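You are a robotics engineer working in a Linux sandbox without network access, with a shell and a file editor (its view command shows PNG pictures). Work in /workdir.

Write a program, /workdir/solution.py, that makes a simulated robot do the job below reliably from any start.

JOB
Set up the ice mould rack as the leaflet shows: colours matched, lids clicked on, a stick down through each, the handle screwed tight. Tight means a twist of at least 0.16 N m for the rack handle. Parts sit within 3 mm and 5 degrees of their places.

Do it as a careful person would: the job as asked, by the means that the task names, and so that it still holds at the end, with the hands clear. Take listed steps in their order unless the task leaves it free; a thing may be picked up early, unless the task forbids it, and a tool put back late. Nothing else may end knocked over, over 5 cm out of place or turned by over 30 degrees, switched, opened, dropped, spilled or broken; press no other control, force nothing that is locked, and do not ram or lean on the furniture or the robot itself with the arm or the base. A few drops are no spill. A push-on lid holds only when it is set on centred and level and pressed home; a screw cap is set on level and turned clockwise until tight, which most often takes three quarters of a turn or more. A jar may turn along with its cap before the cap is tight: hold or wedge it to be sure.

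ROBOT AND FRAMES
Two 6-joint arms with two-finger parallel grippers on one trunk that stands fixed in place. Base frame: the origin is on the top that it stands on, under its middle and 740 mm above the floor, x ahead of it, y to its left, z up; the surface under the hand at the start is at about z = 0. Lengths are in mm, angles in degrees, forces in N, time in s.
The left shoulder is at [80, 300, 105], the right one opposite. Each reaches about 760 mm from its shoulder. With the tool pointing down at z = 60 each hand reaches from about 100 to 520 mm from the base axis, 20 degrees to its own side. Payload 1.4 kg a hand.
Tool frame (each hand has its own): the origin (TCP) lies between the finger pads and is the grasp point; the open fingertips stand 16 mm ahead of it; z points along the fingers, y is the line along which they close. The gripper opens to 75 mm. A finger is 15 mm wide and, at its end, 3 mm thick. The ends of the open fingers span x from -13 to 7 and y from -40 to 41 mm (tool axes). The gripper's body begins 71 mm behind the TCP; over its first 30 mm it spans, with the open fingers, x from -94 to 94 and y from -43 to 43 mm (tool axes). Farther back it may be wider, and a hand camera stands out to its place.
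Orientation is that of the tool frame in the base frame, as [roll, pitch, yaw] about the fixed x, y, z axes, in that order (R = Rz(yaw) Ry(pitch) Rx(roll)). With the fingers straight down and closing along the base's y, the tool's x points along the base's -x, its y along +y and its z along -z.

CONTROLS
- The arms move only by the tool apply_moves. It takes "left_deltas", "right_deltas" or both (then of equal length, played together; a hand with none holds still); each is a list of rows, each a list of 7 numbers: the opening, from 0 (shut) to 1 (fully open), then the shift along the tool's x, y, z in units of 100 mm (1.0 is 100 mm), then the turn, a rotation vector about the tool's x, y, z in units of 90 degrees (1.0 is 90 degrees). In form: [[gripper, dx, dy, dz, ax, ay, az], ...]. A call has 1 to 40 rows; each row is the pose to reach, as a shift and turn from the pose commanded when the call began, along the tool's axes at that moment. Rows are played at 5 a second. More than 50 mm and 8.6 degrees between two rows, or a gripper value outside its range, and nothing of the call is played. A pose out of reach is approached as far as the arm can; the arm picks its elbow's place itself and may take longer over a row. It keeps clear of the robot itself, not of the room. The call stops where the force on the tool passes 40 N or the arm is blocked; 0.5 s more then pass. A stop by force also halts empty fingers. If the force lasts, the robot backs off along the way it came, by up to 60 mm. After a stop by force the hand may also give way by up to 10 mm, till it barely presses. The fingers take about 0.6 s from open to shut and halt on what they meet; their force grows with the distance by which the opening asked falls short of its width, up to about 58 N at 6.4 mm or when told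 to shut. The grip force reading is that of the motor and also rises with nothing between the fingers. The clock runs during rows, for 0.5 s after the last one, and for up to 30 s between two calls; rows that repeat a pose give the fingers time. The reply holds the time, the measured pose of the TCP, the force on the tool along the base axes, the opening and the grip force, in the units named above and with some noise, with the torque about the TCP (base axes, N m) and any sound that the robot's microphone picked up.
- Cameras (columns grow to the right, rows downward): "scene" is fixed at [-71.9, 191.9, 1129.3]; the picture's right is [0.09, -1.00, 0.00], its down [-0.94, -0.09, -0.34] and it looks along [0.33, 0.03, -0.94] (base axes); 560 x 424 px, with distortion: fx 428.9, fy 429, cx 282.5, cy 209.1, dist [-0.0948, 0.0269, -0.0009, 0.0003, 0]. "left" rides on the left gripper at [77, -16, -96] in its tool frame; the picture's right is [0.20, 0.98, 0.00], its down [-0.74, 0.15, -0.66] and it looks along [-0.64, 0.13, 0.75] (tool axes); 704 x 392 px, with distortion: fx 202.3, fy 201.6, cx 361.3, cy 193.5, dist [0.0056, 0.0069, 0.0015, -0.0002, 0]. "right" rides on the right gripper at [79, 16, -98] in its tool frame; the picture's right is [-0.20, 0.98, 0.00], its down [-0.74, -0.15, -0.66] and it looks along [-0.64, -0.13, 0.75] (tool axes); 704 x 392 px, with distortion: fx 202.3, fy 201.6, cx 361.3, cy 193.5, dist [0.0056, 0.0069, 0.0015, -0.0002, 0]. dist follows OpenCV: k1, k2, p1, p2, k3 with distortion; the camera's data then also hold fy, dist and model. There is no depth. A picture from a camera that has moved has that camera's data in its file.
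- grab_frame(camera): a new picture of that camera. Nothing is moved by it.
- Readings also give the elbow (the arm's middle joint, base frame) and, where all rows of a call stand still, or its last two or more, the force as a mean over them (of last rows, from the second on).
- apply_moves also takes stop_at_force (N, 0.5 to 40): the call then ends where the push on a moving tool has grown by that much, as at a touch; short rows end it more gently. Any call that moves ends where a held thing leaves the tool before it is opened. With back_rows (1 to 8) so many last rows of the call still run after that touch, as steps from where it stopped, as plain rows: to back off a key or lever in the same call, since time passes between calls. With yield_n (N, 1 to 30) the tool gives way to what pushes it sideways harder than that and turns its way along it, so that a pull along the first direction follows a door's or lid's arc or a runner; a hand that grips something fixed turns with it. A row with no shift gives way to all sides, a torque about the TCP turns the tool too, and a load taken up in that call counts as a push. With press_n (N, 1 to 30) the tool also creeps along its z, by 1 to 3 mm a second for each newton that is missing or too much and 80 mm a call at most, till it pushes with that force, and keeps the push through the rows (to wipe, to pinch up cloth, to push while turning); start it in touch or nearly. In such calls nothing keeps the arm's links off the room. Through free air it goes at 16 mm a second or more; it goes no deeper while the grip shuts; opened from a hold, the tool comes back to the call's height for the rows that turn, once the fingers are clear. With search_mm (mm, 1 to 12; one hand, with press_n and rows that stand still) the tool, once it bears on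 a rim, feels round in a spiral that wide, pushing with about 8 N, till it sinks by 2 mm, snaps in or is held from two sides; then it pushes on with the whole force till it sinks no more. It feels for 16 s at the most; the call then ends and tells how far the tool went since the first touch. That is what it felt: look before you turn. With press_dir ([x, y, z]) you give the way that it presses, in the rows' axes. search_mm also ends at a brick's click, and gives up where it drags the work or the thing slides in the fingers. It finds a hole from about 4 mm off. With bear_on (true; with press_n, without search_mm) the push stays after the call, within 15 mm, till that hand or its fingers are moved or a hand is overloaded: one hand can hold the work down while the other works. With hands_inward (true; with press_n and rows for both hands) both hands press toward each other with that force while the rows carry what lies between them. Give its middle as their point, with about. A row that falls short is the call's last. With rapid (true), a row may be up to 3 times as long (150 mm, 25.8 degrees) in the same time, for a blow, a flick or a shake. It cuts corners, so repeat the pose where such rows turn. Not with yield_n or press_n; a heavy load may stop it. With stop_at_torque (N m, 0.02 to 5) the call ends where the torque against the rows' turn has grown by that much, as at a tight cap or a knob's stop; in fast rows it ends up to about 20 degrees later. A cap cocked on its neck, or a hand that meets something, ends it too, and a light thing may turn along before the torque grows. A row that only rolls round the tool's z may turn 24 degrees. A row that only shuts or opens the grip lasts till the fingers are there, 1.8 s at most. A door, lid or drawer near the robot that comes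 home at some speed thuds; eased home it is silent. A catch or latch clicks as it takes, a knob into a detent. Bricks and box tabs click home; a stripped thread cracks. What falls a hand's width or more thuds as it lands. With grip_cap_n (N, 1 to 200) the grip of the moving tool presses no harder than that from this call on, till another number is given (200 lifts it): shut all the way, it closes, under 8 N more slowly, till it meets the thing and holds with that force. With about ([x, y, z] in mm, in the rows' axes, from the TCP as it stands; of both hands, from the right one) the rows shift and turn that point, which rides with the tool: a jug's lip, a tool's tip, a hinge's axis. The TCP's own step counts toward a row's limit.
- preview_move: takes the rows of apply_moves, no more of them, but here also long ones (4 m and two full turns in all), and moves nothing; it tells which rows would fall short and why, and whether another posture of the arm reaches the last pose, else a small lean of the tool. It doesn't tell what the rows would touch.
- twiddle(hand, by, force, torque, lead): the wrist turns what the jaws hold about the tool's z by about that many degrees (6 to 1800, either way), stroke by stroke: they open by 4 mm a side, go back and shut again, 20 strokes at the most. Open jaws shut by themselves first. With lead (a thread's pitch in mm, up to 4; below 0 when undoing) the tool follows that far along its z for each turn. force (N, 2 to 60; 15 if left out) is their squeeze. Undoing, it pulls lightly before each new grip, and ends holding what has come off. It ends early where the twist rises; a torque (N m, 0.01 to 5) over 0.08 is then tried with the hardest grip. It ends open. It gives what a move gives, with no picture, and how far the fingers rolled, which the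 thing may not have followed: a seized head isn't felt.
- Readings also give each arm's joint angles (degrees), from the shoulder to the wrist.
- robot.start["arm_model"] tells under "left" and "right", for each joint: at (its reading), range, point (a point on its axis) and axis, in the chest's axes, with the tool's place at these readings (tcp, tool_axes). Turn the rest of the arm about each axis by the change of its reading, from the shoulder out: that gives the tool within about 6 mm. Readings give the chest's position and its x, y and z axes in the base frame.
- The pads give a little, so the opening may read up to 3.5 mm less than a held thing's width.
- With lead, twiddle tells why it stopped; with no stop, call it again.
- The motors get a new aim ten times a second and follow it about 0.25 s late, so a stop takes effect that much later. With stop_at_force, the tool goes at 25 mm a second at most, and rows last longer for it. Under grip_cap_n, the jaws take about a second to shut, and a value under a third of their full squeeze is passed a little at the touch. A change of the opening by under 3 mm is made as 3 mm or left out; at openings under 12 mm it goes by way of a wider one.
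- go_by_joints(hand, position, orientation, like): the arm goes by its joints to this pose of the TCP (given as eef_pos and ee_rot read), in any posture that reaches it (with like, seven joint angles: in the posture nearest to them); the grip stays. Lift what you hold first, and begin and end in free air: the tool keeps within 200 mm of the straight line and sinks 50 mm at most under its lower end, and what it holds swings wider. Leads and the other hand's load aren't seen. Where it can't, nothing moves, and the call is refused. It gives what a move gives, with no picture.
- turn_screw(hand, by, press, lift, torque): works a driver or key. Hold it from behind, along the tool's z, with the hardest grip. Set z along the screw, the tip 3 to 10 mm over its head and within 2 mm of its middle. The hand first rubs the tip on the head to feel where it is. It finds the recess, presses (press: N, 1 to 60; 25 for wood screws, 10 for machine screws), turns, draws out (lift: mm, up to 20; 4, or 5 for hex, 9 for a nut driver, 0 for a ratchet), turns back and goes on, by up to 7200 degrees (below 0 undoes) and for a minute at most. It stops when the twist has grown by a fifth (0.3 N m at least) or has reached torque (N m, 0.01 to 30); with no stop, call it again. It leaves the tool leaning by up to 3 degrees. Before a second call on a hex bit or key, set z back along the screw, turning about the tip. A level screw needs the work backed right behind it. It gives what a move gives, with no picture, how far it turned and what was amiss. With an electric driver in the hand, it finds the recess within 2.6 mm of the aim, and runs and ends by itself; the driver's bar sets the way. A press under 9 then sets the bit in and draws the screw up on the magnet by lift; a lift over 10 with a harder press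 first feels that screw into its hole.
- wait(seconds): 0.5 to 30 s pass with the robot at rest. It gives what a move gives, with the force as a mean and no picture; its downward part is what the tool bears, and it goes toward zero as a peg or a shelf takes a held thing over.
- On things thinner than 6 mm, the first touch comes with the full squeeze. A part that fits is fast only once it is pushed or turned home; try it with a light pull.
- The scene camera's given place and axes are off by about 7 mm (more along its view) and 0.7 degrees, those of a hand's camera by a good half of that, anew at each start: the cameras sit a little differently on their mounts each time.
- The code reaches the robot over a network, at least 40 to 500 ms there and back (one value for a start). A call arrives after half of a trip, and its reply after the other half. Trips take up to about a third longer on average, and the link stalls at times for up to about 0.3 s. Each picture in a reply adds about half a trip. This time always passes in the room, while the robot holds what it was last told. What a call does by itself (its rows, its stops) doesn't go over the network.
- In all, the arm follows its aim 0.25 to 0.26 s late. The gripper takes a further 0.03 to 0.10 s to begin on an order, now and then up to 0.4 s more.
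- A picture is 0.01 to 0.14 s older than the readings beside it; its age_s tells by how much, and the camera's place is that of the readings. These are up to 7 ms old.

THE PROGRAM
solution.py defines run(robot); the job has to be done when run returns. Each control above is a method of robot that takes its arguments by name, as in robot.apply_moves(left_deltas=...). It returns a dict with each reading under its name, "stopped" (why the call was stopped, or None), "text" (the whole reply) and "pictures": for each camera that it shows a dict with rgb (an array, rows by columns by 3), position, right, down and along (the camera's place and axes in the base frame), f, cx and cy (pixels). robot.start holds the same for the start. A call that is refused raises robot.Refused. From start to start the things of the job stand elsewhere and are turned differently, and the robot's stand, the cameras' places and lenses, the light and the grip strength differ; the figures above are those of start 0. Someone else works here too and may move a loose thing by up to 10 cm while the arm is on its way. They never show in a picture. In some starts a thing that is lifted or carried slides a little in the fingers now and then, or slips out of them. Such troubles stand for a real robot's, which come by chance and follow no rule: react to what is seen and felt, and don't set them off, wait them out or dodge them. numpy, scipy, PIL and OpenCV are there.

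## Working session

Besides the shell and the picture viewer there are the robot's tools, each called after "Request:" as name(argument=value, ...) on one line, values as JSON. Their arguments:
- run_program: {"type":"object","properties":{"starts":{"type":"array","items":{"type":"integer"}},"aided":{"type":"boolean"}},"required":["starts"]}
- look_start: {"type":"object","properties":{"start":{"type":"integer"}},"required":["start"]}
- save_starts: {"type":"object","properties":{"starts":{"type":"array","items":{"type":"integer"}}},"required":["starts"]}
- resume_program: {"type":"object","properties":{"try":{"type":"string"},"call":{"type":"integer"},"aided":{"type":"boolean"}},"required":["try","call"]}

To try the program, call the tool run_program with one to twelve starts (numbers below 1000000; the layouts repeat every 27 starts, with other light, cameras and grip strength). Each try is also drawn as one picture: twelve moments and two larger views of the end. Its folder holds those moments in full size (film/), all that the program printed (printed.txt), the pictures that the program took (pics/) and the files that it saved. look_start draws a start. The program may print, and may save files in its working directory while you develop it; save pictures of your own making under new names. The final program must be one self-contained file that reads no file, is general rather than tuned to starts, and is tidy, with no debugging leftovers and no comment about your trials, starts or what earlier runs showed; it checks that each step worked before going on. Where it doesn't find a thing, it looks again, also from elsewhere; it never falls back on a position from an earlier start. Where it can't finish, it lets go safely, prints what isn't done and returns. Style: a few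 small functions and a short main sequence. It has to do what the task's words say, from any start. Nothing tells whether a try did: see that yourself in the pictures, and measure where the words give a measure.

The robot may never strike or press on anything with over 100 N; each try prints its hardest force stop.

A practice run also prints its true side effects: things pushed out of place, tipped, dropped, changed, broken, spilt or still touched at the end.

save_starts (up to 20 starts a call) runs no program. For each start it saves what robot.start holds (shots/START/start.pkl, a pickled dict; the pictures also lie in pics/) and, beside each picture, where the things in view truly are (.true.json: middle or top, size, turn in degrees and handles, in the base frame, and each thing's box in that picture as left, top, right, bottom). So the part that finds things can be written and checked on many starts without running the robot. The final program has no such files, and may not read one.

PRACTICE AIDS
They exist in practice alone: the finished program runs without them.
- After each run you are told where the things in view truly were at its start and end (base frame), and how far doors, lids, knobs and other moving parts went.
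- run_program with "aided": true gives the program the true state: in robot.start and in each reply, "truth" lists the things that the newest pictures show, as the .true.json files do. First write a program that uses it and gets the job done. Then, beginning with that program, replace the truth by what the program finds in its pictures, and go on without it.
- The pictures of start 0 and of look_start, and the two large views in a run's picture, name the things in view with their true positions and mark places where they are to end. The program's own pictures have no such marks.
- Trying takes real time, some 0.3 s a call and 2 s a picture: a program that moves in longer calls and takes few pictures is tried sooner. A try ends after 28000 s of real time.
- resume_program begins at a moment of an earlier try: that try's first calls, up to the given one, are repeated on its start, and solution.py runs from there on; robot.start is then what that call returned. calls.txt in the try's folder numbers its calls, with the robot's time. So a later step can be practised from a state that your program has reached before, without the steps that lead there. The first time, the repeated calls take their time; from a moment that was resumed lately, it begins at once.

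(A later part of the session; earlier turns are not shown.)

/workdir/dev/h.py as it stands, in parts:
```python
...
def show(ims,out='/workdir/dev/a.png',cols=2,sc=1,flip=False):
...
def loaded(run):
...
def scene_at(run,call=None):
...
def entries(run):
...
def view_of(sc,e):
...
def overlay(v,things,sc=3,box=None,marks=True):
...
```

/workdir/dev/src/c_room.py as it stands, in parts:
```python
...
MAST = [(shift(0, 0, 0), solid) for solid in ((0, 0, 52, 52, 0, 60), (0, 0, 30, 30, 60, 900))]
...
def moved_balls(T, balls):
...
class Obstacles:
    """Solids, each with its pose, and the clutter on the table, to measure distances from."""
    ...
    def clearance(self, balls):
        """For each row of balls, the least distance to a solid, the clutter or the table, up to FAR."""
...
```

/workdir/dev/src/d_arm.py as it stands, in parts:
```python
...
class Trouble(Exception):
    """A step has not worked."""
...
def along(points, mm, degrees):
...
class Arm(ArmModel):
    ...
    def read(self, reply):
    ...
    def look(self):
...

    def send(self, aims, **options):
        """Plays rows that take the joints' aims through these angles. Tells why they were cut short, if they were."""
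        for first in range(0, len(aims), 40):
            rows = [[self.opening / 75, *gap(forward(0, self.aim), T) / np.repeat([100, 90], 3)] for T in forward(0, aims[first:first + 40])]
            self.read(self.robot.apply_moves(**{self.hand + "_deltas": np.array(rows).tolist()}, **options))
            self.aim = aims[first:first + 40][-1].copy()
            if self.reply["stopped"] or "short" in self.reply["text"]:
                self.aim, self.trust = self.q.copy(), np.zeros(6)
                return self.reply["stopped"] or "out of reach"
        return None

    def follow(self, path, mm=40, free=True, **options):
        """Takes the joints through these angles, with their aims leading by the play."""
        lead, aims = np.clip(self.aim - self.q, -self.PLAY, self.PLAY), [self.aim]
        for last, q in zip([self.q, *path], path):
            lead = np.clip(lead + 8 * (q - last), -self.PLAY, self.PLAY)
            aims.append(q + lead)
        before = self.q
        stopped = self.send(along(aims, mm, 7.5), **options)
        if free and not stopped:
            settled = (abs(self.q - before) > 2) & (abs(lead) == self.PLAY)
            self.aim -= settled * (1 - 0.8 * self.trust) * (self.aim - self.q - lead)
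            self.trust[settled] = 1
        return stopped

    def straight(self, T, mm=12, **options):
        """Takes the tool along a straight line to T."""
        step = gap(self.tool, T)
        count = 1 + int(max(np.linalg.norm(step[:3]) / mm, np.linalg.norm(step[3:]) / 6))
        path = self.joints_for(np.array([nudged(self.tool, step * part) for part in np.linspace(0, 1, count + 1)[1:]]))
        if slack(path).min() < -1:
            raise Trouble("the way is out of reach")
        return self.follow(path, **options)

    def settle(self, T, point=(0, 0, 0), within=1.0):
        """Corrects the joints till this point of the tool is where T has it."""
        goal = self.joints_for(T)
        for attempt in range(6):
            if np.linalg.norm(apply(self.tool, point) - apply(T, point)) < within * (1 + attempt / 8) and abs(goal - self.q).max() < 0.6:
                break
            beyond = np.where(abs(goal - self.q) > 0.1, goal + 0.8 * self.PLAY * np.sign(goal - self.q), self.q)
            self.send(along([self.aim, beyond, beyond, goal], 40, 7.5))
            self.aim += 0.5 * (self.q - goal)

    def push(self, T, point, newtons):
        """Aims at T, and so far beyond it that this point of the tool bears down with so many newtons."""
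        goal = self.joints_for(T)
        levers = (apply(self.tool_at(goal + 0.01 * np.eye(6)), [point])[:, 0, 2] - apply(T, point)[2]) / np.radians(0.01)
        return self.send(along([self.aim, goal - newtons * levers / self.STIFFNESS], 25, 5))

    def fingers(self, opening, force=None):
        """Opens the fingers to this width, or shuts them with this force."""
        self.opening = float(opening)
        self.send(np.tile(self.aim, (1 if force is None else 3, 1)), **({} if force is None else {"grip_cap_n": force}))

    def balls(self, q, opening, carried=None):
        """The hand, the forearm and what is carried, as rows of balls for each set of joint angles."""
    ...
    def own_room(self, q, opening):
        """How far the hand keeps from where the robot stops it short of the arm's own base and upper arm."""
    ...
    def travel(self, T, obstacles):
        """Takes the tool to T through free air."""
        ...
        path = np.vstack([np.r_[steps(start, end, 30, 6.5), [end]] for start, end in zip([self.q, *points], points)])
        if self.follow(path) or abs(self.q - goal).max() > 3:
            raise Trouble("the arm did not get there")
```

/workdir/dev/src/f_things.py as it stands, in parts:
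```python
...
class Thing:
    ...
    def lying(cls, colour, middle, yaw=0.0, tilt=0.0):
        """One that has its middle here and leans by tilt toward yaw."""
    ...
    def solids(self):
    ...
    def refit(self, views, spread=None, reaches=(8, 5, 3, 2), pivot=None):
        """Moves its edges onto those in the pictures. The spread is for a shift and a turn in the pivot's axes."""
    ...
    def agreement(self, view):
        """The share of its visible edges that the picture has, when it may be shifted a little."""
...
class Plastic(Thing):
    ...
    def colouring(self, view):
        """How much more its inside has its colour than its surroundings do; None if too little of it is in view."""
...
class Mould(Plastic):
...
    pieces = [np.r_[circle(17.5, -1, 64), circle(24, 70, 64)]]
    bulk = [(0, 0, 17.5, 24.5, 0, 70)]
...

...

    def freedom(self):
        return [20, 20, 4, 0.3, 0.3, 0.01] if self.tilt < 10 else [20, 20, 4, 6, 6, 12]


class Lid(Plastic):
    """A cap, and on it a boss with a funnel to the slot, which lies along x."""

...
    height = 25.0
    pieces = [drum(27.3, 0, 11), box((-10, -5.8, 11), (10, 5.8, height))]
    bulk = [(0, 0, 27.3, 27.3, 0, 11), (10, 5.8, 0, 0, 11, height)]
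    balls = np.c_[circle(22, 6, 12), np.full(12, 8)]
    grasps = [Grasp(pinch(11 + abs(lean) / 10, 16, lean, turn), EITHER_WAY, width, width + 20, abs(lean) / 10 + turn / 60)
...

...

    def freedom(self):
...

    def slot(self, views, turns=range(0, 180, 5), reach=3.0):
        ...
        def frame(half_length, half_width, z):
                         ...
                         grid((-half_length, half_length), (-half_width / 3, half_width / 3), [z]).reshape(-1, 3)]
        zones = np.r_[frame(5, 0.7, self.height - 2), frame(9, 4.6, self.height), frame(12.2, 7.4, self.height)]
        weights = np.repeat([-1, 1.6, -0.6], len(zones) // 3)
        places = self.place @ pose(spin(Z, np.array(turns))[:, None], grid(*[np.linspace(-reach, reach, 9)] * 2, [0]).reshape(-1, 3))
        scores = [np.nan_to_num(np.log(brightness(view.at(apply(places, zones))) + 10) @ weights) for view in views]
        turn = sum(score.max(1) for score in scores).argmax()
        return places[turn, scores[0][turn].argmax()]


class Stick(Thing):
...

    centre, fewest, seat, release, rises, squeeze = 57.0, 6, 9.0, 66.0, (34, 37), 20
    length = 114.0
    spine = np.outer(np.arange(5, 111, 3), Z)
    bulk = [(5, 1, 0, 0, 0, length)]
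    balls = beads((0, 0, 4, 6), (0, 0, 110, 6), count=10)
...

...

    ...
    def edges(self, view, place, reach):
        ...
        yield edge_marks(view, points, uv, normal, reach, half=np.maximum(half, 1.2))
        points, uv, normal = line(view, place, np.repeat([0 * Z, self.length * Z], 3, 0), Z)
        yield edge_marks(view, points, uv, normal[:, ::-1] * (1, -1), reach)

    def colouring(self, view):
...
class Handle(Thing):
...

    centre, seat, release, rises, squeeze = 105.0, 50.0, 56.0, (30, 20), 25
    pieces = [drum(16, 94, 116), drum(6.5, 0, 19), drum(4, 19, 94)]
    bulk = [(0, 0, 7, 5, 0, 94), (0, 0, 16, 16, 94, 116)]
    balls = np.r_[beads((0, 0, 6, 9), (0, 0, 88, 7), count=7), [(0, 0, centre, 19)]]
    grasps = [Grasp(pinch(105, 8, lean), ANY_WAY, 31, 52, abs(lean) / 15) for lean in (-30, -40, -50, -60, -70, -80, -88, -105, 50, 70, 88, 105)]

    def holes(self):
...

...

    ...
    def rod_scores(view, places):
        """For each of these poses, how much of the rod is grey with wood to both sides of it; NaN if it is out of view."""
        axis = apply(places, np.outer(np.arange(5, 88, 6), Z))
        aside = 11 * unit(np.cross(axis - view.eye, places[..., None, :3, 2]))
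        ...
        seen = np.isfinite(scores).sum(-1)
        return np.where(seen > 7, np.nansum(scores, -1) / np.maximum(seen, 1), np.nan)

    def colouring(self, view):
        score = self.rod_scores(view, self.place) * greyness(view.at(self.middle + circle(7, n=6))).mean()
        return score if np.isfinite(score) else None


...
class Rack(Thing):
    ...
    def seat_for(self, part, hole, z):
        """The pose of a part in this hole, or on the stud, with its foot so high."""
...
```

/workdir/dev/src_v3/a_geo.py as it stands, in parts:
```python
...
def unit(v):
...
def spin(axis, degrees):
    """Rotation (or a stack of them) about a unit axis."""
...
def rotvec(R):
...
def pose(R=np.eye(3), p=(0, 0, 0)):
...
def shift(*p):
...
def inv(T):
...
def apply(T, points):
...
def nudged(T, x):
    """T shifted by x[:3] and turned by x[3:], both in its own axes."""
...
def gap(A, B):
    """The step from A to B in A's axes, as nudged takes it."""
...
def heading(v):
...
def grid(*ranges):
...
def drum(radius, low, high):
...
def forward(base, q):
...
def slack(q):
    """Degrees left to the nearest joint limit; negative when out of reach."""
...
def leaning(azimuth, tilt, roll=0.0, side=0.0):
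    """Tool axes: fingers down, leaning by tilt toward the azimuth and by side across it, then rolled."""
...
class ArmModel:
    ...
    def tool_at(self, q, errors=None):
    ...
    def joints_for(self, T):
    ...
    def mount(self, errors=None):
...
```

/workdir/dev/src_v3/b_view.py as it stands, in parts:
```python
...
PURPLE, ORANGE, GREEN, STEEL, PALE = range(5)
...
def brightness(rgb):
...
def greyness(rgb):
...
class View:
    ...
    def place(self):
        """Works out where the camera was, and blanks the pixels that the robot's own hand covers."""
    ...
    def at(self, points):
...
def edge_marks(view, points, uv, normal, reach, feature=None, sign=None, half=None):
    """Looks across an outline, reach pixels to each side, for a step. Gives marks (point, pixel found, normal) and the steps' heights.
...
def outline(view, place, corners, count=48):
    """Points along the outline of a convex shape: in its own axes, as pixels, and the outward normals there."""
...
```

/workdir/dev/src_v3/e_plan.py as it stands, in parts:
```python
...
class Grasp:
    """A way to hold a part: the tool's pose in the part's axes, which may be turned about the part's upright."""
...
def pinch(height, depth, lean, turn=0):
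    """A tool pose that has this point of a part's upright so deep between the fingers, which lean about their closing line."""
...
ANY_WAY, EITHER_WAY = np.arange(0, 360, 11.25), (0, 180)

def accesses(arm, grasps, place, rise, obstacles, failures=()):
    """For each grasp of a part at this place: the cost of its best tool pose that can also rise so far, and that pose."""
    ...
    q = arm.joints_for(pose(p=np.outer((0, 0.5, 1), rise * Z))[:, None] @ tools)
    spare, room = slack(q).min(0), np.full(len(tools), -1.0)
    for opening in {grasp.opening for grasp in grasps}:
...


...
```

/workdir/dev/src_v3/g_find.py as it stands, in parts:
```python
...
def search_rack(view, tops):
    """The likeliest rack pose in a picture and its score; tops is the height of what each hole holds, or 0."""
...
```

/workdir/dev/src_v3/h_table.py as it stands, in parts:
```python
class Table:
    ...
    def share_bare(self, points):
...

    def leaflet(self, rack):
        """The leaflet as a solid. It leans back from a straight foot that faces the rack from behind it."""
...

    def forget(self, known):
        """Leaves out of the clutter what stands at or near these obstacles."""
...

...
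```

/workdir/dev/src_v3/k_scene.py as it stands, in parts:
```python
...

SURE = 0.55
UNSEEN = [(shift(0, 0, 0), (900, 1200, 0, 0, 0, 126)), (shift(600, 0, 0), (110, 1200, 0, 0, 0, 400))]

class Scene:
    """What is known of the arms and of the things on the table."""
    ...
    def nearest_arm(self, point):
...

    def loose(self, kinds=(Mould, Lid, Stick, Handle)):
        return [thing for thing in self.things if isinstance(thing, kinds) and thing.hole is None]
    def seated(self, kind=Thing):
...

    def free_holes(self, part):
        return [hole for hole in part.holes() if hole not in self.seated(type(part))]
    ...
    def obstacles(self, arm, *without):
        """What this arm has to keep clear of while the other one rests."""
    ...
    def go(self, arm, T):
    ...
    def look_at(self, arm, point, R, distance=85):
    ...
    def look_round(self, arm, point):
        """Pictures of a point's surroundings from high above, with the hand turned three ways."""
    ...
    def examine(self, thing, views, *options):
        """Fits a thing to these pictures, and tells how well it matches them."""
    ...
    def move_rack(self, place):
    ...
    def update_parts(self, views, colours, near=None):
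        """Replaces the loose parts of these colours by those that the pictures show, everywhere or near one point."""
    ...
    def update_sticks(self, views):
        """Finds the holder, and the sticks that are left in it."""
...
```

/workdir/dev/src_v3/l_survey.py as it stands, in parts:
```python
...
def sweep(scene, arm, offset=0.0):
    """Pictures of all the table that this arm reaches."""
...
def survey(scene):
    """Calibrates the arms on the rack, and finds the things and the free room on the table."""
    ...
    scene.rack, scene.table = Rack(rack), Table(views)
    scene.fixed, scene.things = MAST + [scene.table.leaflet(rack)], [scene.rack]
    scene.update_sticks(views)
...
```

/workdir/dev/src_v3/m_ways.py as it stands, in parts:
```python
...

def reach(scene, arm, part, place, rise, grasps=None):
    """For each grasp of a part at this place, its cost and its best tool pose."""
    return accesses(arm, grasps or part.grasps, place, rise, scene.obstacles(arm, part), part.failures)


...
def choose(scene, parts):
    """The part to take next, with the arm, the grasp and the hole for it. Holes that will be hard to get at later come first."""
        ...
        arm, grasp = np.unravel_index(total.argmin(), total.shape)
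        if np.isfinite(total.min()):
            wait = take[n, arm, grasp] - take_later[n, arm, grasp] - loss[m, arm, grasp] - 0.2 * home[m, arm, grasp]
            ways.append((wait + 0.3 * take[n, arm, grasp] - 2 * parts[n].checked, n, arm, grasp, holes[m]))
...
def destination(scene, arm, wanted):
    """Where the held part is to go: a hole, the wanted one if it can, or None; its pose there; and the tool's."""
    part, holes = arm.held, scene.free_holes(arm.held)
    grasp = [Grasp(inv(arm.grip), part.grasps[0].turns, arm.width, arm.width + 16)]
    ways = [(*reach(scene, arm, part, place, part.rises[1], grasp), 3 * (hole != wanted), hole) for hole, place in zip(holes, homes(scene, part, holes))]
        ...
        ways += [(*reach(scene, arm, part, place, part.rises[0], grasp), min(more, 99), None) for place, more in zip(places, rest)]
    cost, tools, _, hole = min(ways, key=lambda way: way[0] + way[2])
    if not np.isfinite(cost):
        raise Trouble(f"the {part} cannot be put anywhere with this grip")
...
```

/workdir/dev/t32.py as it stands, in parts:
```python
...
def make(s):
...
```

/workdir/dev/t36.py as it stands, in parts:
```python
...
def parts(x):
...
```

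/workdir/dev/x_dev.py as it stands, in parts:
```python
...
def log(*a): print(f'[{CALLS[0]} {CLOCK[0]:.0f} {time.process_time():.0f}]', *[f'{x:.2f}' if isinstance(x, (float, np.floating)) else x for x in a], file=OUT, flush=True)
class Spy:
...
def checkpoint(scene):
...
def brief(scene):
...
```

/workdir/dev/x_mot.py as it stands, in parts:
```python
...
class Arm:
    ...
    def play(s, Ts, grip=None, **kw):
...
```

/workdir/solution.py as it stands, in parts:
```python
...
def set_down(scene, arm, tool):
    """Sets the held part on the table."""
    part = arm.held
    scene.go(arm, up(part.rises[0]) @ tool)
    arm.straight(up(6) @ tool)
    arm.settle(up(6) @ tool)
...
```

View /workdir/dev/a.png

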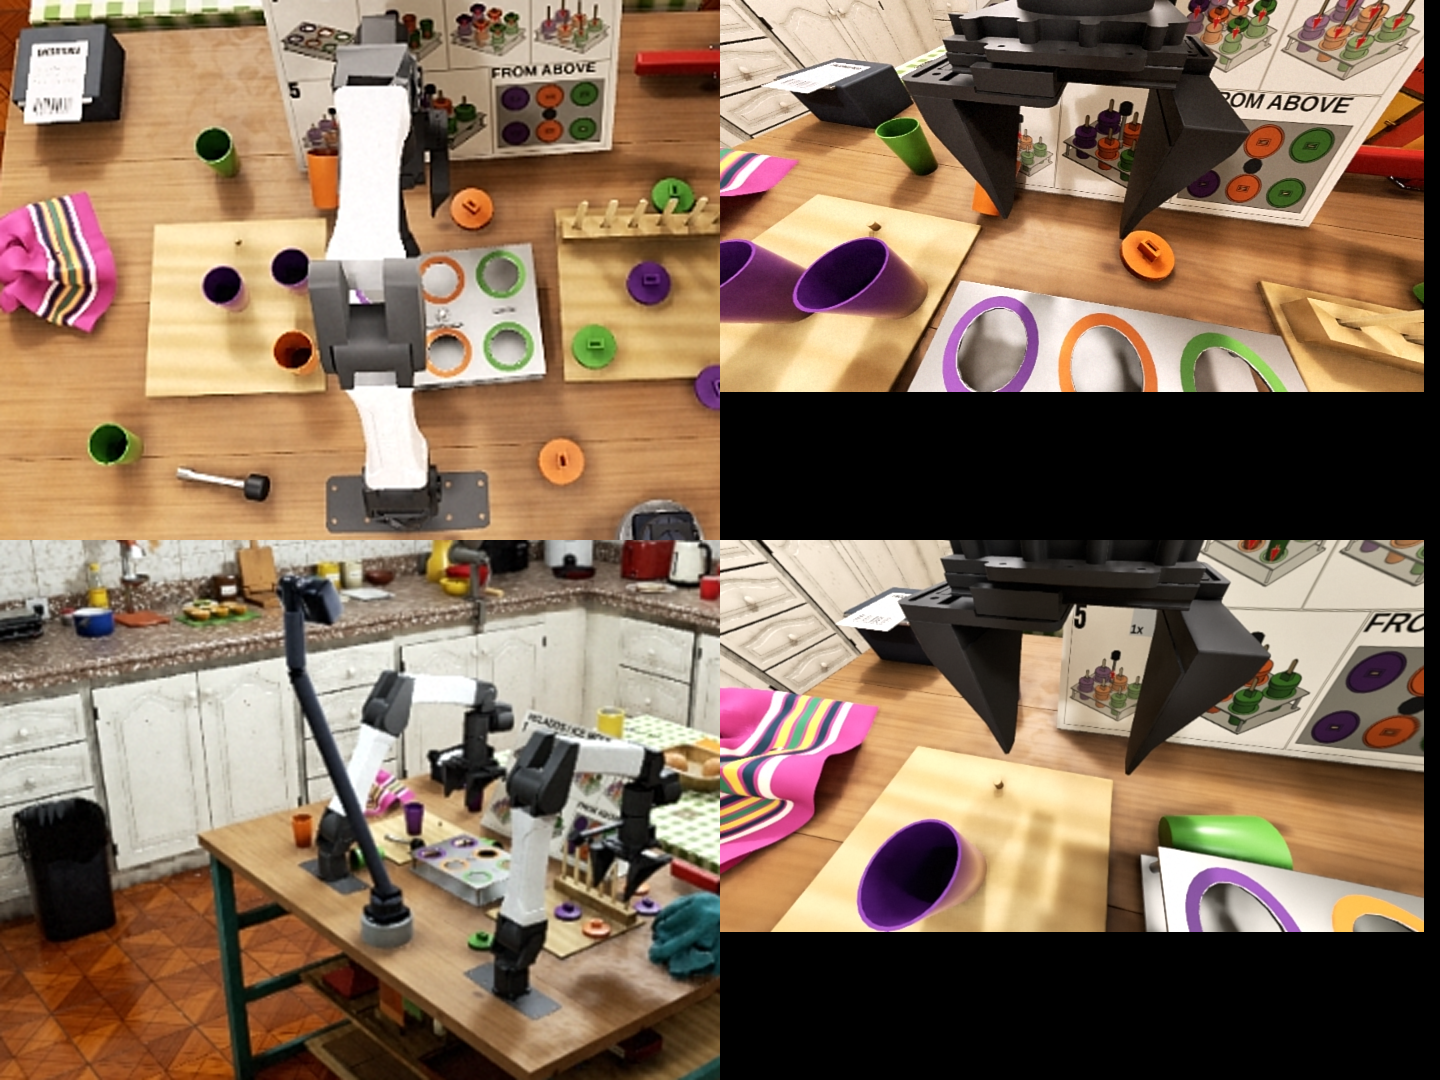

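```bash
cd /workdir/dev; cat > t43.py <<'E'
from t32 import *
sc=make(14); a=sc.arms[0]
for yaw in (92,-88):
    m=Mould.lying(2,np.array([148,296,21.]),yaw,85); ob=Obstacles(MAST+sc.rack.solids()); best=[]
    for h in (10,20,30,40,50,60):
      w=35+h/5
      for lean in range(-140,141,10):
        for depth in (6,12):
          g=Grasp(pinch(h,depth,lean),np.arange(0,180,5),w,w+12); T=m.place@g.tools; q=a.joints_for(T); ok=slack(q)>1
          if ok.any():
            o=a.own_room(q[ok],g.opening); c=ob.clearance(a.balls(q[ok],g.opening)); k=np.minimum(o,c+3).argmax(); best.append((min(o[k],c[k]+3),o[k],c[k],h,lean,depth,*q[ok][k]))
    best.sort(reverse=True); print(yaw); print(np.array(best[:8]).round(0))
E
python3 t43.py
```

```text
92
[[  2.   5.  -1.  60. -60.  12.  45.   4. 138.  73.  -4. -54.]
 [  2.   3.  -1.  60. -50.  12.  51.  11. 136.  74.  -8. -48.]
 [  2.   3.  -1.  60. -90.  12.  17.  -5. 138.  76.  12. -80.]
 [  2.   5.  -1.  60. -80.  12.  26.  -2. 137.  75.   6. -72.]
 [  1.   1.   0.  60. -70.  12.  37.  -3. 139.  73.   0. -61.]
 [  1.   1.  -1.  50. -60.  12.  42.   2. 139.  72.  -5. -56.]
 [  1.   3.  -2.  50. -50.  12.  49.  10. 138.  73.  -9. -49.]
 [  1.   4.  -2.  50. -90.  12.  14.  -5. 138.  76.  10. -82.]]
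-88
[[   4.    5.    1.   10.  110.   12.   49.   -1.  140.   69.   -6.  -44.]
 [   3.    4.    0.   10.  120.   12.   54.    8.  138.   70.  -10.  -38.]
 [   3.    4.   -0.   10.  100.   12.   39.   -5.  140.   70.   -0.  -54.]
 [   2.    2.    1.   20.  120.   12.   52.    7.  140.   70.  -11.  -39.]
 [   2.    4.   -1.   20.  110.   12.   44.    1.  140.   70.   -6.  -50.]
 [   2.    3.   -1.   30.  120.   12.   48.    8.  140.   71.  -11.  -45.]
 [   2.    2.   -1.   40.   60.   12.  -14.   -8.  140.   78.   18. -103.]
 [   2.    4.   -1.   60.   80.   12.    1.   -5.  138.   77.    5.  -89.]]
```

```bash
cd /workdir/dev; cat > t44.py <<'E'
from h import *
ims=[]
for s in (0,1,3,6):
    run=f'016_start{s}'; sc=scene_at(run,0); h=sc.loose(Handle)[0]; c=[]
    for e in entries(run):
        if e['call']<20: continue
        a=sc.arms[e['hand']=='right']; cam=a.tool_at(e['q'])@a.mount(); p=apply(h.place,60*Z); d=cam[:3,3]-p
        if -unit(d)@cam[:3,2]>0.7: c.append((np.linalg.norm(d),e))
    V=[view_of(sc,e) for _,e in sorted(c,key=lambda x:x[0])[:14]]
    V=[v for v in V if np.isfinite(v.at(apply(h.place,np.outer([0,50,100,116],Z)))).all()][:2]
    for v in V:
        g=copy(h); sco=sc.examine(h,[v]); print(s,v.call,sco,h.colouring(v),h.agreement(v),h.middle,h.tilt)
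        ims.append(overlay(v,[h],2.5 and 3,(apply(h.place,65*Z),130,130),False))
show(ims,cols=4)
E
python3 t44.py
```

```text
0 20 0.6994162727764225 1.0 0.6994162727764225 [252.8  739.38  13.27] 85.40093984460773
0 104 0.7800493145297628 1.0 0.7800493145297628 [250.2  739.01  15.77] 83.74223189614486
1 114 0.8050393190514783 0.6920542486926354 0.8142822970895687 [300.56 365.12  19.35] 88.75361843093869
1 121 0.7007341859990102 0.618264565129314 0.7933722193778208 [302.64 365.25  15.74] 89.48314777452363
3 163 0 0.0 0.325868528148496 [463.84 225.84  17.43] 80.95062741254041
3 24 0.13706380254278003 0.3435659686220147 0.27926124978199646 [458.4  229.32   8.59] 81.08054226648805
6 26 0.7828274443756769 0.924848079838979 0.7828274443756769 [309.23 141.32  18.38] 88.11481013084095
6 195 0 0.0 0.9056927249088889 [327.7  138.27  20.76] 87.03535574307918
```

View /workdir/dev/a.png

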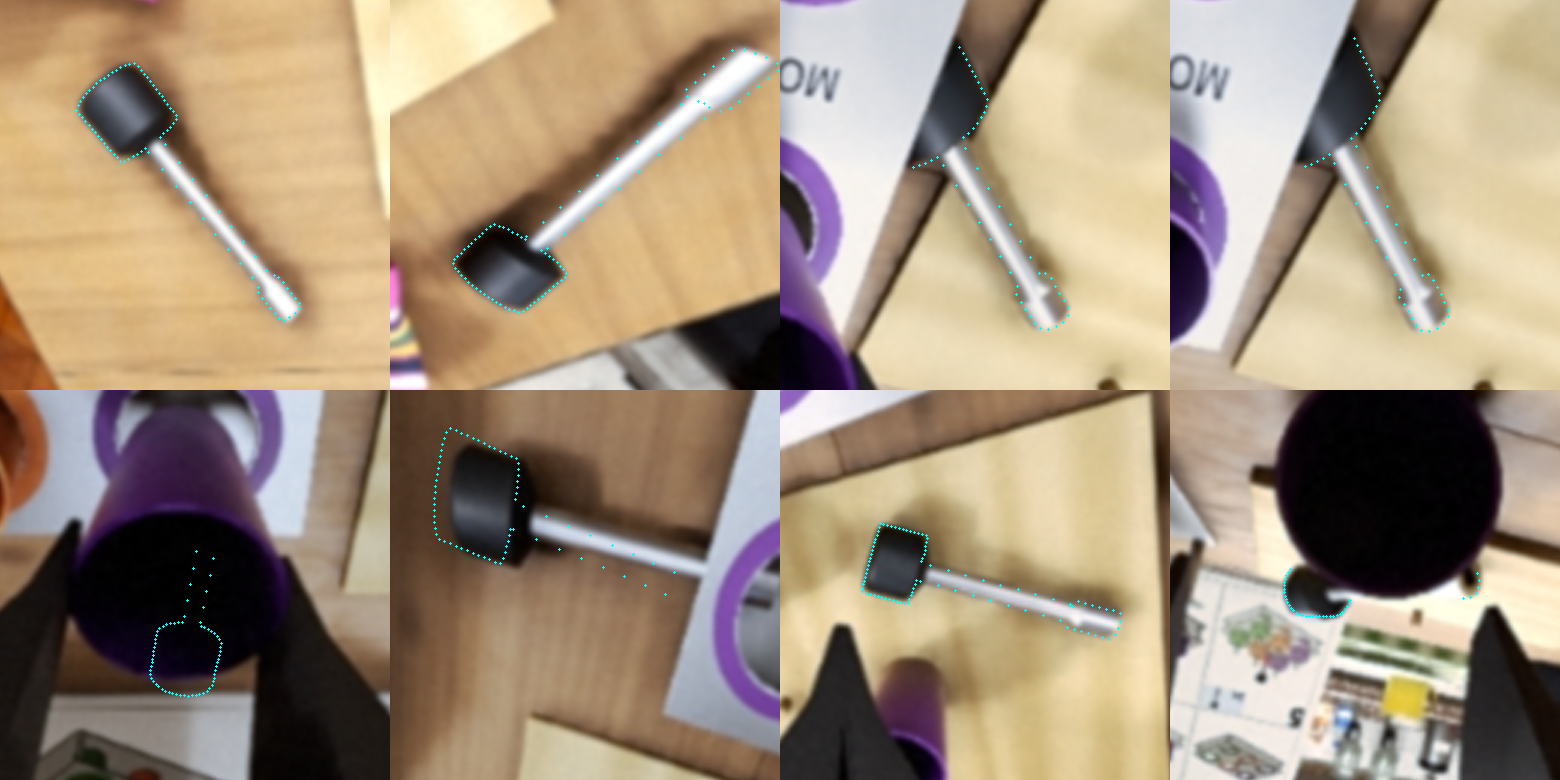

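```bash
cd /workdir/dev; python3 - <<'E'
def sub(f,*pairs):
    s=open('src/'+f).read()
    for a,b in pairs:
        assert s.count(a)==1,(f,a,s.count(a)); s=s.replace(a,b)
    open('src/'+f,'w').write(s)
def cut(f,a,b,new):
    s=open('src/'+f).read(); i=s.index(a); j=s.index(b,i) if b else len(s); open('src/'+f,'w').write(s[:i]+new+s[j:])
open('ed.py','w').write('''def sub(f,*pairs):
    s=open('src/'+f).read()
    for a,b in pairs:
        assert s.count(a)==1,(f,a,s.count(a)); s=s.replace(a,b)
    open('src/'+f,'w').write(s)
def cut(f,a,b,new):
    s=open('src/'+f).read(); i=s.index(a); j=s.index(b,i) if b else len(s); open('src/'+f,'w').write(s[:i]+new+s[j:])
''')
cut('d_arm.py','    def send(self','    def settle(self','''    def send(self, aims, **options):
        """Plays rows that take the joints' aims through these angles."""
        for first in range(0, len(aims), 40):
            rows = [[self.opening / 75, *gap(forward(0, self.aim), T) / np.repeat([100, 90], 3)] for T in forward(0, aims[first:first + 40])]
            self.read(self.robot.apply_moves(**{self.hand + "_deltas": np.array(rows).tolist()}, **options))
            self.aim = aims[first:first + 40][-1].copy()
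            if self.reply["stopped"] or "short by" in self.reply["text"]:
                self.aim, self.trust = self.q.copy(), np.zeros(6)
                raise Trouble(self.reply["stopped"] or "the arm fell short")

    def follow(self, path, free=True):
        """Takes the joints through these angles, with their aims leading by the play."""
        lead, aims = np.clip(self.aim - self.q, -self.PLAY, self.PLAY), [self.aim]
        for last, q in zip([self.q, *path], path):
            lead = np.clip(lead + 8 * (q - last), -self.PLAY, self.PLAY)
            aims.append(q + lead)
        before = self.q
        self.send(along(aims, 40, 7.5))
        if free:
            settled = (abs(self.q - before) > 2) & (abs(lead) == self.PLAY)
            self.aim -= settled * (1 - 0.8 * self.trust) * (self.aim - self.q - lead)
            self.trust[settled] = 1

    def straight(self, T, free=True, mm=12):
        """Takes the tool along a straight line to T."""
        step = gap(self.tool, T)
        count = 1 + int(max(np.linalg.norm(step[:3]) / mm, np.linalg.norm(step[3:]) / 6))
        path = self.joints_for(np.array([nudged(self.tool, step * part) for part in np.linspace(0, 1, count + 1)[1:]]))
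        if slack(path).min() < -1:
            raise Trouble("the way is out of reach")
        self.follow(path, free)

''')
cut('d_arm.py','    def push(self','    def fingers(self','''    def loaded(self, q, point, newtons, twist=0.0):
        """The aims with which this point of the tool bears down so hard at q, and twists clockwise with so many N m."""
        tools = self.tool_at(q + 0.01 * np.eye(7, 6))
        lifts = apply(tools, [point])[:, 0, 2]
        turns = np.radians([rotvec(T[:3, :3] @ tools[6, :3, :3].T)[2] for T in tools[:6]])
        return q - (newtons * (lifts[:6] - lifts[6]) + 1000 * twist * turns) / np.radians(0.01) / self.STIFFNESS

    def push(self, point, newtons, twist=0.0):
        self.send(along([self.aim, self.loaded(self.q, point, newtons, twist)], 25, 5))

''')
sub('d_arm.py',('''        if self.follow(path) or abs(self.q - goal).max() > 3:
''','''        self.follow(path)
        if abs(self.q - goal).max() > 3:
'''))
cut('e_plan.py','def accesses','    spare, room','''def accesses(arm, grasps, place, moves, obstacles, failures=()):
    """For each grasp of a part at this place: the cost of its best tool pose that can also make these shifts, and that pose."""
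    which = np.concatenate([[n] * len(grasp.tools) for n, grasp in enumerate(grasps)])
    tools = place @ np.concatenate([grasp.tools for grasp in grasps])
    q = arm.joints_for(pose(p=moves)[:, None] @ tools)
''')
sub('f_things.py',
('''    def freedom(self):
        return [20, 20, 4, 4, 4, 0.01]

    def slot(self, views, turns=range(0, 180, 5), reach=3.0):
        """Its pose, turned and shifted so that the boss's top is brighter than the funnel and the surroundings."""
''','''    def freedom(self):
        return [20, 20, 4, 4, 4, 4 if self.oriented else 0.01]

    def edges(self, view, place, reach):
        yield from super().edges(view, place, reach)
        if self.oriented and reach <= 3:
            for corners in (self.pieces[1], self.pieces[1][1::2]):
                yield edge_marks(view, *outline(view, place, corners, 20), 2)

    def orient(self, view):
        """Turns it so that the boss's top is brighter than the funnel and the surroundings."""
'''),
('''        places = self.place @ pose(spin(Z, np.array(turns))[:, None], grid(*[np.linspace(-reach, reach, 9)] * 2, [0]).reshape(-1, 3))
        scores = [np.nan_to_num(np.log(brightness(view.at(apply(places, zones))) + 10) @ weights) for view in views]
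        turn = sum(score.max(1) for score in scores).argmax()
        return places[turn, scores[0][turn].argmax()]
''','''        places = self.place @ pose(spin(Z, np.arange(0, 180, 4))[:, None], grid(*[np.linspace(-2, 2, 7)] * 2, [0]).reshape(-1, 3))
        scores = np.nan_to_num(np.log(brightness(view.at(apply(places, zones))) + 10) @ weights)
        self.place, self.oriented = places[scores.max(1).argmax(), 24], True
        self.refit([view], None, (2, 2))
'''),
("    height = 25.0\n","    height, oriented = 25.0, False\n"),
("frame(9, 4.6, self.height), frame(12.2, 7.4, self.height)","frame(8.7, 4.6, self.height), frame(11.7, 7.4, self.height)"),
("105.0, 50.0, 56.0, (30, 20), 25","105.0, 50.0, 56.0, (30, 20), 40"),
("[drum(16, 94, 116), drum(6.5, 0, 19), drum(4, 19, 94)]","[drum(15.7, 94, 116), drum(6.2, 0, 19), drum(3.8, 19, 94)]"),
("""    grasps = [Grasp(pinch(105, 8, lean), ANY_WAY, 31, 52, abs(lean) / 15) for lean in (-30, -40, -50, -60, -70, -80, -88, -105, 50, 70, 88, 105)]
""","""    grasps = ([Grasp(pinch(105, 8, side * lean), ANY_WAY, 31, 50, lean / 15 + side / 2) for lean in (30, 40, 50, 60, 70, 80, 90, 105, 120) for side in (-1, 1)]
              + [Grasp(pinch(65, 13, lean), ANY_WAY, 8, 24, 9) for lean in (-105, -90, -75, 75, 90, 105)])
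"""),
("np.arange(5, 88, 6)","np.arange(36, 88, 5)"),("np.where(seen > 7,","np.where(seen > 5,"),
("score = self.rod_scores(view, self.place) * greyness","score = (self.rod_scores(view, self.place) if self.middle[2] < 45 else 1) * greyness"),
)
cut('h_table.py','    def leaflet','    def forget','''    def leaflet(self, views, rack):
        """The leaflet as a solid. It is white at its sides, and leans back from a straight foot that faces the rack from behind it."""
        front, behind = (grid(depths, range(-165, 166, 15), [0]).reshape(-1, 3) for depths in ((-25, -8), (8, 25, 45)))
        feet = pose(spin(Z, np.arange(-20, 21, 2))[:, None], rack[:3, 3] + grid(range(110, 380, 5), range(-160, 161, 20), [0]).reshape(-1, 3))
        score = self.share_bare(apply(feet, front)) - self.share_bare(apply(feet, behind))
        sheet = feet[np.unravel_index(score.argmax(), score.shape)] @ pose(spin(Y, 13))
        across = np.arange(-350, 351, 5)
        grey = np.concatenate([greyness(view.at(apply(sheet, grid([0], across, (20, 45, 70))[0]))) for view in views], 1)
        grey = np.nansum(grey, 1) / (np.isfinite(grey).sum(1) + 1)
        middle = max(range(-110, 111, 5), key=lambda middle: grey @ np.interp(abs(across - middle), [170, 190, 205, 215, 240], [0.2, 1, 1, -1, 0]))
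        return sheet @ shift(8, middle, 0), (8, 213, 0, 0, 0, 330)

''')
sub('l_survey.py',("leaflet(rack)","leaflet(views, rack)"))
sub('k_scene.py',("SURE = 0.55\n","JOB = {Mould: 6, Lid: 6, Stick: 6, Handle: 1}\nSURE = 0.55\n"),
('''    def free_holes(self''','''    def due(self):
        """The kind of part that the leaflet asks for next, or None."""
        return next((kind for kind, count in JOB.items() if len(self.seated(kind)) < count), None)

    def free_holes(self'''),
("kinds=(Mould, Lid, Stick, Handle)","kinds=tuple(JOB)"))
sub('m_ways.py',('''def reach(scene, arm, part, place, rise, grasps=None):
    """For each grasp of a part at this place, its cost and its best tool pose."""
    return accesses(arm, grasps or part.grasps, place, rise, scene.obstacles(arm, part), part.failures)
''','''def pull(scene, part):
    """The shift that draws a lying handle out from under the rack's top plate; none for other parts."""
    if not isinstance(part, Handle) or part.tilt < 45:
        return np.zeros(3)
    shifts = np.outer(range(0, 120, 5), unit(part.place[:3, 2] * (1, 1, 0)))
    room = Obstacles(scene.rack.solids()).clearance(moved_balls(pose(p=shifts + 20 * Z) @ part.place, part.balls))
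    return shifts[np.argmax(room > 4)] * (room[0] < -6)


def reach(scene, arm, part, place, rise, grasps=None):
    """For each grasp of a part at this place, its cost and its best tool pose."""
    moves = np.outer((0, 0.5, 1), rise * Z)
    if place is part.place and (out := pull(scene, part)).any():
        moves = np.r_[moves, moves + out]
    return accesses(arm, grasps or part.grasps, place, moves, scene.obstacles(arm, part), part.failures)
'''),
("        if np.isfinite(total.min()):\n            wait","        if np.isfinite(total.min()) and kind is scene.due():\n            wait"),
("part, holes = arm.held, scene.free_holes(arm.held)\n","part = arm.held\n    holes = scene.free_holes(part) if type(part) is scene.due() else []\n"),
("""    cost, tools, _, hole = min(ways, key=lambda way: way[0] + way[2])
""","""    cost, tools, _, hole = min(ways, key=lambda way: way[0] + way[2], default=[np.inf] * 4)
"""))
E
cat > src/n_job.py <<'E'


# ---------------------------------------------------------------- taking a part

def up(mm):
    return shift(0, 0, mm)


def check(scene, arm, part, R=None):
    """Looks at a loose part from near by, and all round it if it is not as expected."""
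    if R is None or isinstance(part, Stick):
        R = leaning(heading(part.middle - arm.base), 10)
    view = scene.look_at(arm, apply(part.place, part.focus * Z), R)
    part.score = scene.examine(part, [view])
    log('check', part, part.middle, part.tilt, part.score)
    if part.score > 0.5:
        part.checked = True
        if isinstance(part, Lid):
            part.orient(view)
        scene.table.forget(Obstacles(part.solids()))
    elif isinstance(part, Stick):
        scene.update_sticks(scene.look_round(arm, part.middle))
    else:
        scene.update_parts([view] + scene.look_round(arm, part.middle), [part.colour], part.middle)


def pick(scene, arm, part, grasp):
    """Takes a part and lifts it."""
    tool = reach(scene, arm, part, part.place, part.rises[0], [grasp])[1][0]
    grip, part.checked, arm.opening = inv(tool) @ part.place, False, grasp.opening
    part.failures.append(tool)
    scene.go(arm, up(part.rises[0]) @ tool)
    old = part.place
    score = scene.examine(part, [arm.look()], np.minimum(part.freedom(), [4, 4, 1.5, 1.5, 1.5, 4]), (5, 3, 2))
    log('hover', part, gap(old, part.place), score)
    if score < 0.25:
        raise Trouble(f"the {part} is not where it was")
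    tool, out = part.place @ inv(grip), pull(scene, part)
    arm.straight(up(8) @ tool)
    arm.settle(up(8) @ tool)
    arm.straight(up(-2 * isinstance(part, Lid)) @ tool, free=False)
    arm.fingers(0, part.squeeze)
    log('shut', arm.width, grasp.width, gap(arm.tool, tool), arm.force)
    if abs(arm.width - grasp.width + 1) > 3.5 or arm.width < 0.6:
        arm.fingers(grasp.opening)
        arm.straight(up(part.rises[0]) @ arm.tool)
        raise Trouble(f"the {part} was not caught")
    arm.held, arm.grip = part, nudged(np.eye(4), gap(arm.tool, tool) * (1, 0, not isinstance(part, Lid), 0, 1, 0)) @ grip
    part.failures.pop()
    if out.any():
        arm.straight(shift(out + 3 * Z) @ tool, free=False)
    arm.straight(shift(out + part.rises[0] * Z) @ tool)


def feel_grip(scene, arm, view):
    """Corrects where the held part sits in the fingers."""
    old = arm.grip
    score = scene.examine(arm.held, [view], [3, 0.7, 2, 1, 3, 1], (8, 5, 3, 2), view.tool)
    arm.grip = inv(view.tool) @ arm.held.place
    log('in hand', gap(np.eye(4), arm.grip @ inv(old)), score)


def let_go(arm, place):
    part, arm.held = arm.held, None
    part.place = place
    arm.push(arm.grip[:3, 3], 0)
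    arm.fingers(min(arm.width + 17, 75))
    arm.straight(up(part.rises[0]) @ arm.tool)


def set_down(scene, arm, tool):
    """Sets the held part on the table."""
    part = arm.held
    scene.go(arm, up(part.rises[0]) @ tool)
    arm.straight(up(6) @ tool)
    arm.settle(up(6) @ tool)
    arm.straight(up(-2) @ tool, free=False)
    log('set down', part, (tool @ arm.grip)[:3, 3], gap(arm.tool, tool), arm.force)
    let_go(arm, tool @ arm.grip)


# ---------------------------------------------------------------- putting a part in the rack

def track_rack(scene, arm, view):
    """Corrects where the rack is, and looks round for it if it is not there."""
    old = scene.rack.place
    score = scene.examine(scene.rack, [view])
    log('rack', gap(old, scene.rack.place), score)
    if score < 0.3:
        tops = [80 * (hole in scene.seated(Lid)) or 74 * (hole in scene.seated(Mould)) for hole in range(6)]
        views = scene.look_round(arm, scene.rack.middle)
        scene.move_rack(max((search_rack(view, tops) for view in views), key=lambda found: found[0])[1])
        scene.examine(scene.rack, views)
        raise Trouble("the rack has been moved")


def aim_at(scene, arm, hole, tool):
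    """Brings the held part over a hole, looks at what takes it, and gives the tool's pose for the part's release there."""
    part = arm.held
    scene.go(arm, up(part.rises[1]) @ tool)
    view = arm.look()
    turned = scene.rack.place[:3, :3].T @ (tool @ arm.grip)[:3, :3]
    old = scene.rack.place
    score = scene.examine(scene.rack, [view], [3, 3, 1, 0.01, 0.01, 0.7], (4, 3, 2))
    log('rack near', gap(old, scene.rack.place), score, 'held', part.agreement(view))
    goal = pose(scene.rack.place[:3, :3] @ turned, scene.rack.seat_for(part, hole, part.release)[:3, 3])
    if isinstance(part, (Lid, Stick)):
        under = scene.seated(Mould if isinstance(part, Lid) else Lid)[hole]
        old = under.place
        score = scene.examine(under, [view], [1.5, 1.5, 0.5, 0.3, 0.3, 0.01], (3, 2))
        log('under', gap(old, under.place)[:3], apply(under.place, under.height * Z)[:2] - goal[:2, 3], score)
        goal[:2, 3] = apply(under.place, under.height * Z)[:2]
    return goal @ inv(arm.grip)


def lower(arm, tool, start, end):
    """Lines the held part up so high over its release, lowers it to another height, and tells how far it stays above that."""
    foot = arm.grip[:3, 3]
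    arm.straight(up(start) @ tool)
    arm.settle(up(start) @ tool, foot)
    first = apply(arm.tool, foot) - apply(tool, foot)
    arm.straight(up(end) @ tool, free=False, mm=7)
    log('lowered', first, apply(arm.tool, foot) - apply(tool, foot), arm.force)
    return apply(arm.tool, foot)[2] - apply(tool, foot)[2] - end


def put_mould(arm, tool):
    return lower(arm, tool, 48, 0) < 6


def put_lid(arm, tool):
    """Sets a lid on its mould and presses it till it clicks."""
    foot, arm.heard = arm.grip[:3, 3], ""
    if lower(arm, tool, 11, -2) < 5.5:
        for newtons in range(8, 39, 6):
            if "snap" in arm.heard or arm.force[2] > 33:
                break
            arm.push(foot, newtons)
            log('press', newtons, apply(arm.tool, foot) - apply(tool, foot), arm.force)
    return "snap" in arm.heard


def put_stick(arm, tool):
    """Feeds a stick into its slot, trying beside the first spot if the tip lands on the lid."""
    for aside in (0, 2.5, -2.5):
        aim = shift(aside * tool[:3, 1]) @ tool
        if lower(arm, aim, 32, 16) < 5:
            arm.straight(aim, free=False)
            log('fed', gap(arm.tool, aim), arm.force)
            return np.linalg.norm(gap(arm.tool, aim)[:3]) < 8
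    return False


def deliver(scene, arm, wanted):
    """Puts the held part in the rack, or on the table for another grip."""
    part = arm.held
    hole, tool = destination(scene, arm, wanted)
    if hole is not None:
        view = scene.look_at(arm, (scene.rack.middle + scene.rack.seat_for(part, hole, 48)[:3, 3]) / 2, tool[:3, :3], 140)
        track_rack(scene, arm, view)
    else:
        view = arm.look()
    feel_grip(scene, arm, view)
    hole, tool = destination(scene, arm, hole)
    log('deliver', part, hole, arm.joints_for(tool))
    if hole is None:
        return set_down(scene, arm, tool)
    tool = aim_at(scene, arm, hole, tool)
    if not {Mould: put_mould, Lid: put_lid, Stick: put_stick, Handle: put_handle}[type(part)](arm, tool):
        arm.straight(up(part.rises[1]) @ tool)
        raise Trouble(f"the {part} did not go in")
    let_go(arm, up(part.seat - part.release) @ tool @ arm.grip)
    part.hole = hole
    old = part.place
    score = scene.examine(part, [scene.look_at(arm, apply(part.place, part.height * Z), arm.tool[:3, :3])], [1.5, 1.5, 2, 1, 1, 0.01])
    log('PLACED', part, hole, gap(old, part.place), score)


# ---------------------------------------------------------------- the job

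def look_again(scene):
    """Looks over all the table for the parts that are missing."""
    views = [view for arm in scene.workers for view in sweep(scene, arm, np.random.default_rng().uniform(-15, 15))]
    scene.update_parts(views, (PURPLE, ORANGE, GREEN, STEEL))


def advance(scene):
    """Takes one step toward having the parts that are due in the rack, after taking out a handle that lies in it."""
    wanted = [part for part in scene.loose(Handle) if pull(scene, part).any()] or [part for part in scene.loose(scene.due()) if scene.free_holes(part)]
    sure = [part for part in wanted if part.score > SURE or part.checked]
    doubtful = sorted((part for part in wanted if part not in sure), key=lambda part: -part.score)
    way = choose(scene, sure) if sure else None
    if way is None and doubtful:
        return check(scene, scene.nearest_arm(doubtful[0].middle), doubtful[0])
    if way is None:
        look_again(scene)
        raise Trouble("no way " + ' '.join(f'{p} {p.middle}' for p in sure))
    part, arm, grasp, hole = way
    log('choose', part, part.middle, part.tilt, arm.hand, part.grasps.index(grasp), hole)
    if not part.checked:
        arm.opening = grasp.opening
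        return check(scene, arm, part, reach(scene, arm, part, part.place, part.rises[0], [grasp])[1][0][:3, :3])
    pick(scene, arm, part, grasp)
    deliver(scene, arm, hole)


def recover(scene):
    """Makes sure of what the hands hold after something has gone wrong."""
    for arm in scene.workers:
        if arm.held:
            width = arm.width
            arm.fingers(0, arm.held.squeeze)
            log('recover', width, arm.width)
            if arm.width < 0.6:
                part, arm.held = arm.held, None
                scene.things.remove(part)
                spot = arm.tool[:3, 3]
                log('LOST', part, spot)
                scene.update_parts(scene.look_round(arm, spot), [part.colour], spot)


def assemble(scene):
    """Puts all the parts in the rack, in the leaflet's order."""
    troubles = 0
    for _ in range(200):
        if scene.due() is None or troubles > 4:
            break
        checkpoint(scene)
        done = len([thing for thing in scene.things if thing.hole is not None])
        try:
            holding = [arm for arm in scene.workers if arm.held]
            deliver(scene, holding[0], None) if holding else advance(scene)
        except Trouble as trouble:
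            log('TROUBLE', trouble)
            troubles += 1
            with suppress(Trouble):
                recover(scene)
        troubles *= done == len([thing for thing in scene.things if thing.hole is not None])
E
python3 - <<'E'
from ed import *
sub('f_things.py',
("    centre, rim, seat, release, rises, squeeze = 37.0, (22.8, 70, -1), 6.0, 8.0, (25, 54), 10\n","    centre, focus, height, rim = 37.0, 37.0, 70.0, (22.8, 70, -1)\n    seat, release, rises, squeeze = 6.0, 8.0, (25, 54), 10\n"),
("    centre, rim, seat, release, rises, squeeze = 10.0, (27.3, 11, 1), 68.5, 68.5, (25, 26), 20\n    height, oriented = 25.0, False\n","    centre, focus, height, rim, oriented = 10.0, 10.0, 25.0, (27.3, 11, 1), False\n    seat, release, rises, squeeze = 68.5, 68.5, (25, 26), 20\n"),
("    centre, fewest, seat, release, rises, squeeze = 57.0, 6, 9.0, 66.0, (34, 37), 20\n    length = 114.0\n","    centre, focus, height, fewest = 57.0, 82.0, 114.0, 6\n    seat, release, rises, squeeze = 9.0, 66.0, (34, 37), 20\n"),
("bulk = [(5, 1, 0, 0, 0, length)]","bulk = [(5, 1, 0, 0, 0, height)]"),("self.length * Z","self.height * Z"),
("    centre, seat, release, rises, squeeze = 105.0, 50.0, 56.0, (30, 20), 40\n","    centre, focus, height = 105.0, 80.0, 116.0\n    seat, release, rises, squeeze = 50.0, 56.0, (30, 20), 40\n"))
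E
cat > e13.py <<'E'
def put_handle(arm, tool):
    foot = arm.grip[:3, 3]
    h = lower(arm, tool, 10, -8); arm.look()
    arm.push(foot, 5); log('pushed', apply(arm.tool, foot) - apply(tool, foot), arm.force)
    if apply(arm.tool, foot)[2] - apply(tool, foot)[2] > 4.5: return False
    axis = shift(apply(arm.tool, foot)); T0 = arm.tool
    for a in range(15, 121, 15):
        q = arm.joints_for(axis @ pose(spin(Z, -a)) @ inv(axis) @ T0)
        if slack(q) < 2: break
        arm.send(along([arm.aim, arm.loaded(q + np.clip(8 * (q - arm.q), -arm.PLAY, arm.PLAY), foot, 4)], 20, 5))
        log('turn', a, apply(arm.tool, foot) - apply(tool, foot), arm.force, np.array(arm.reply[arm.hand + '_ft_torque']) * 100, rotvec(arm.tool[:3, :3] @ T0[:3, :3].T))
    arm.look(); tool[:] = arm.tool
    return True
def run(robot):
    scene = Scene(Spy(robot))
    try:
        survey(scene); brief(scene); log('leaflet', apply(inv(scene.rack.place), scene.fixed[-1][0][:3, 3]))
        for k in (Mould, Lid, Stick): del JOB[k]
        assemble(scene); checkpoint(scene)
        log('ALL DONE' if scene.due() is None else 'GAVE UP')
    except Exception: log(traceback.format_exc())
    checkpoint(scene)
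E
./b.sh e13
```

```text
(no output)
```

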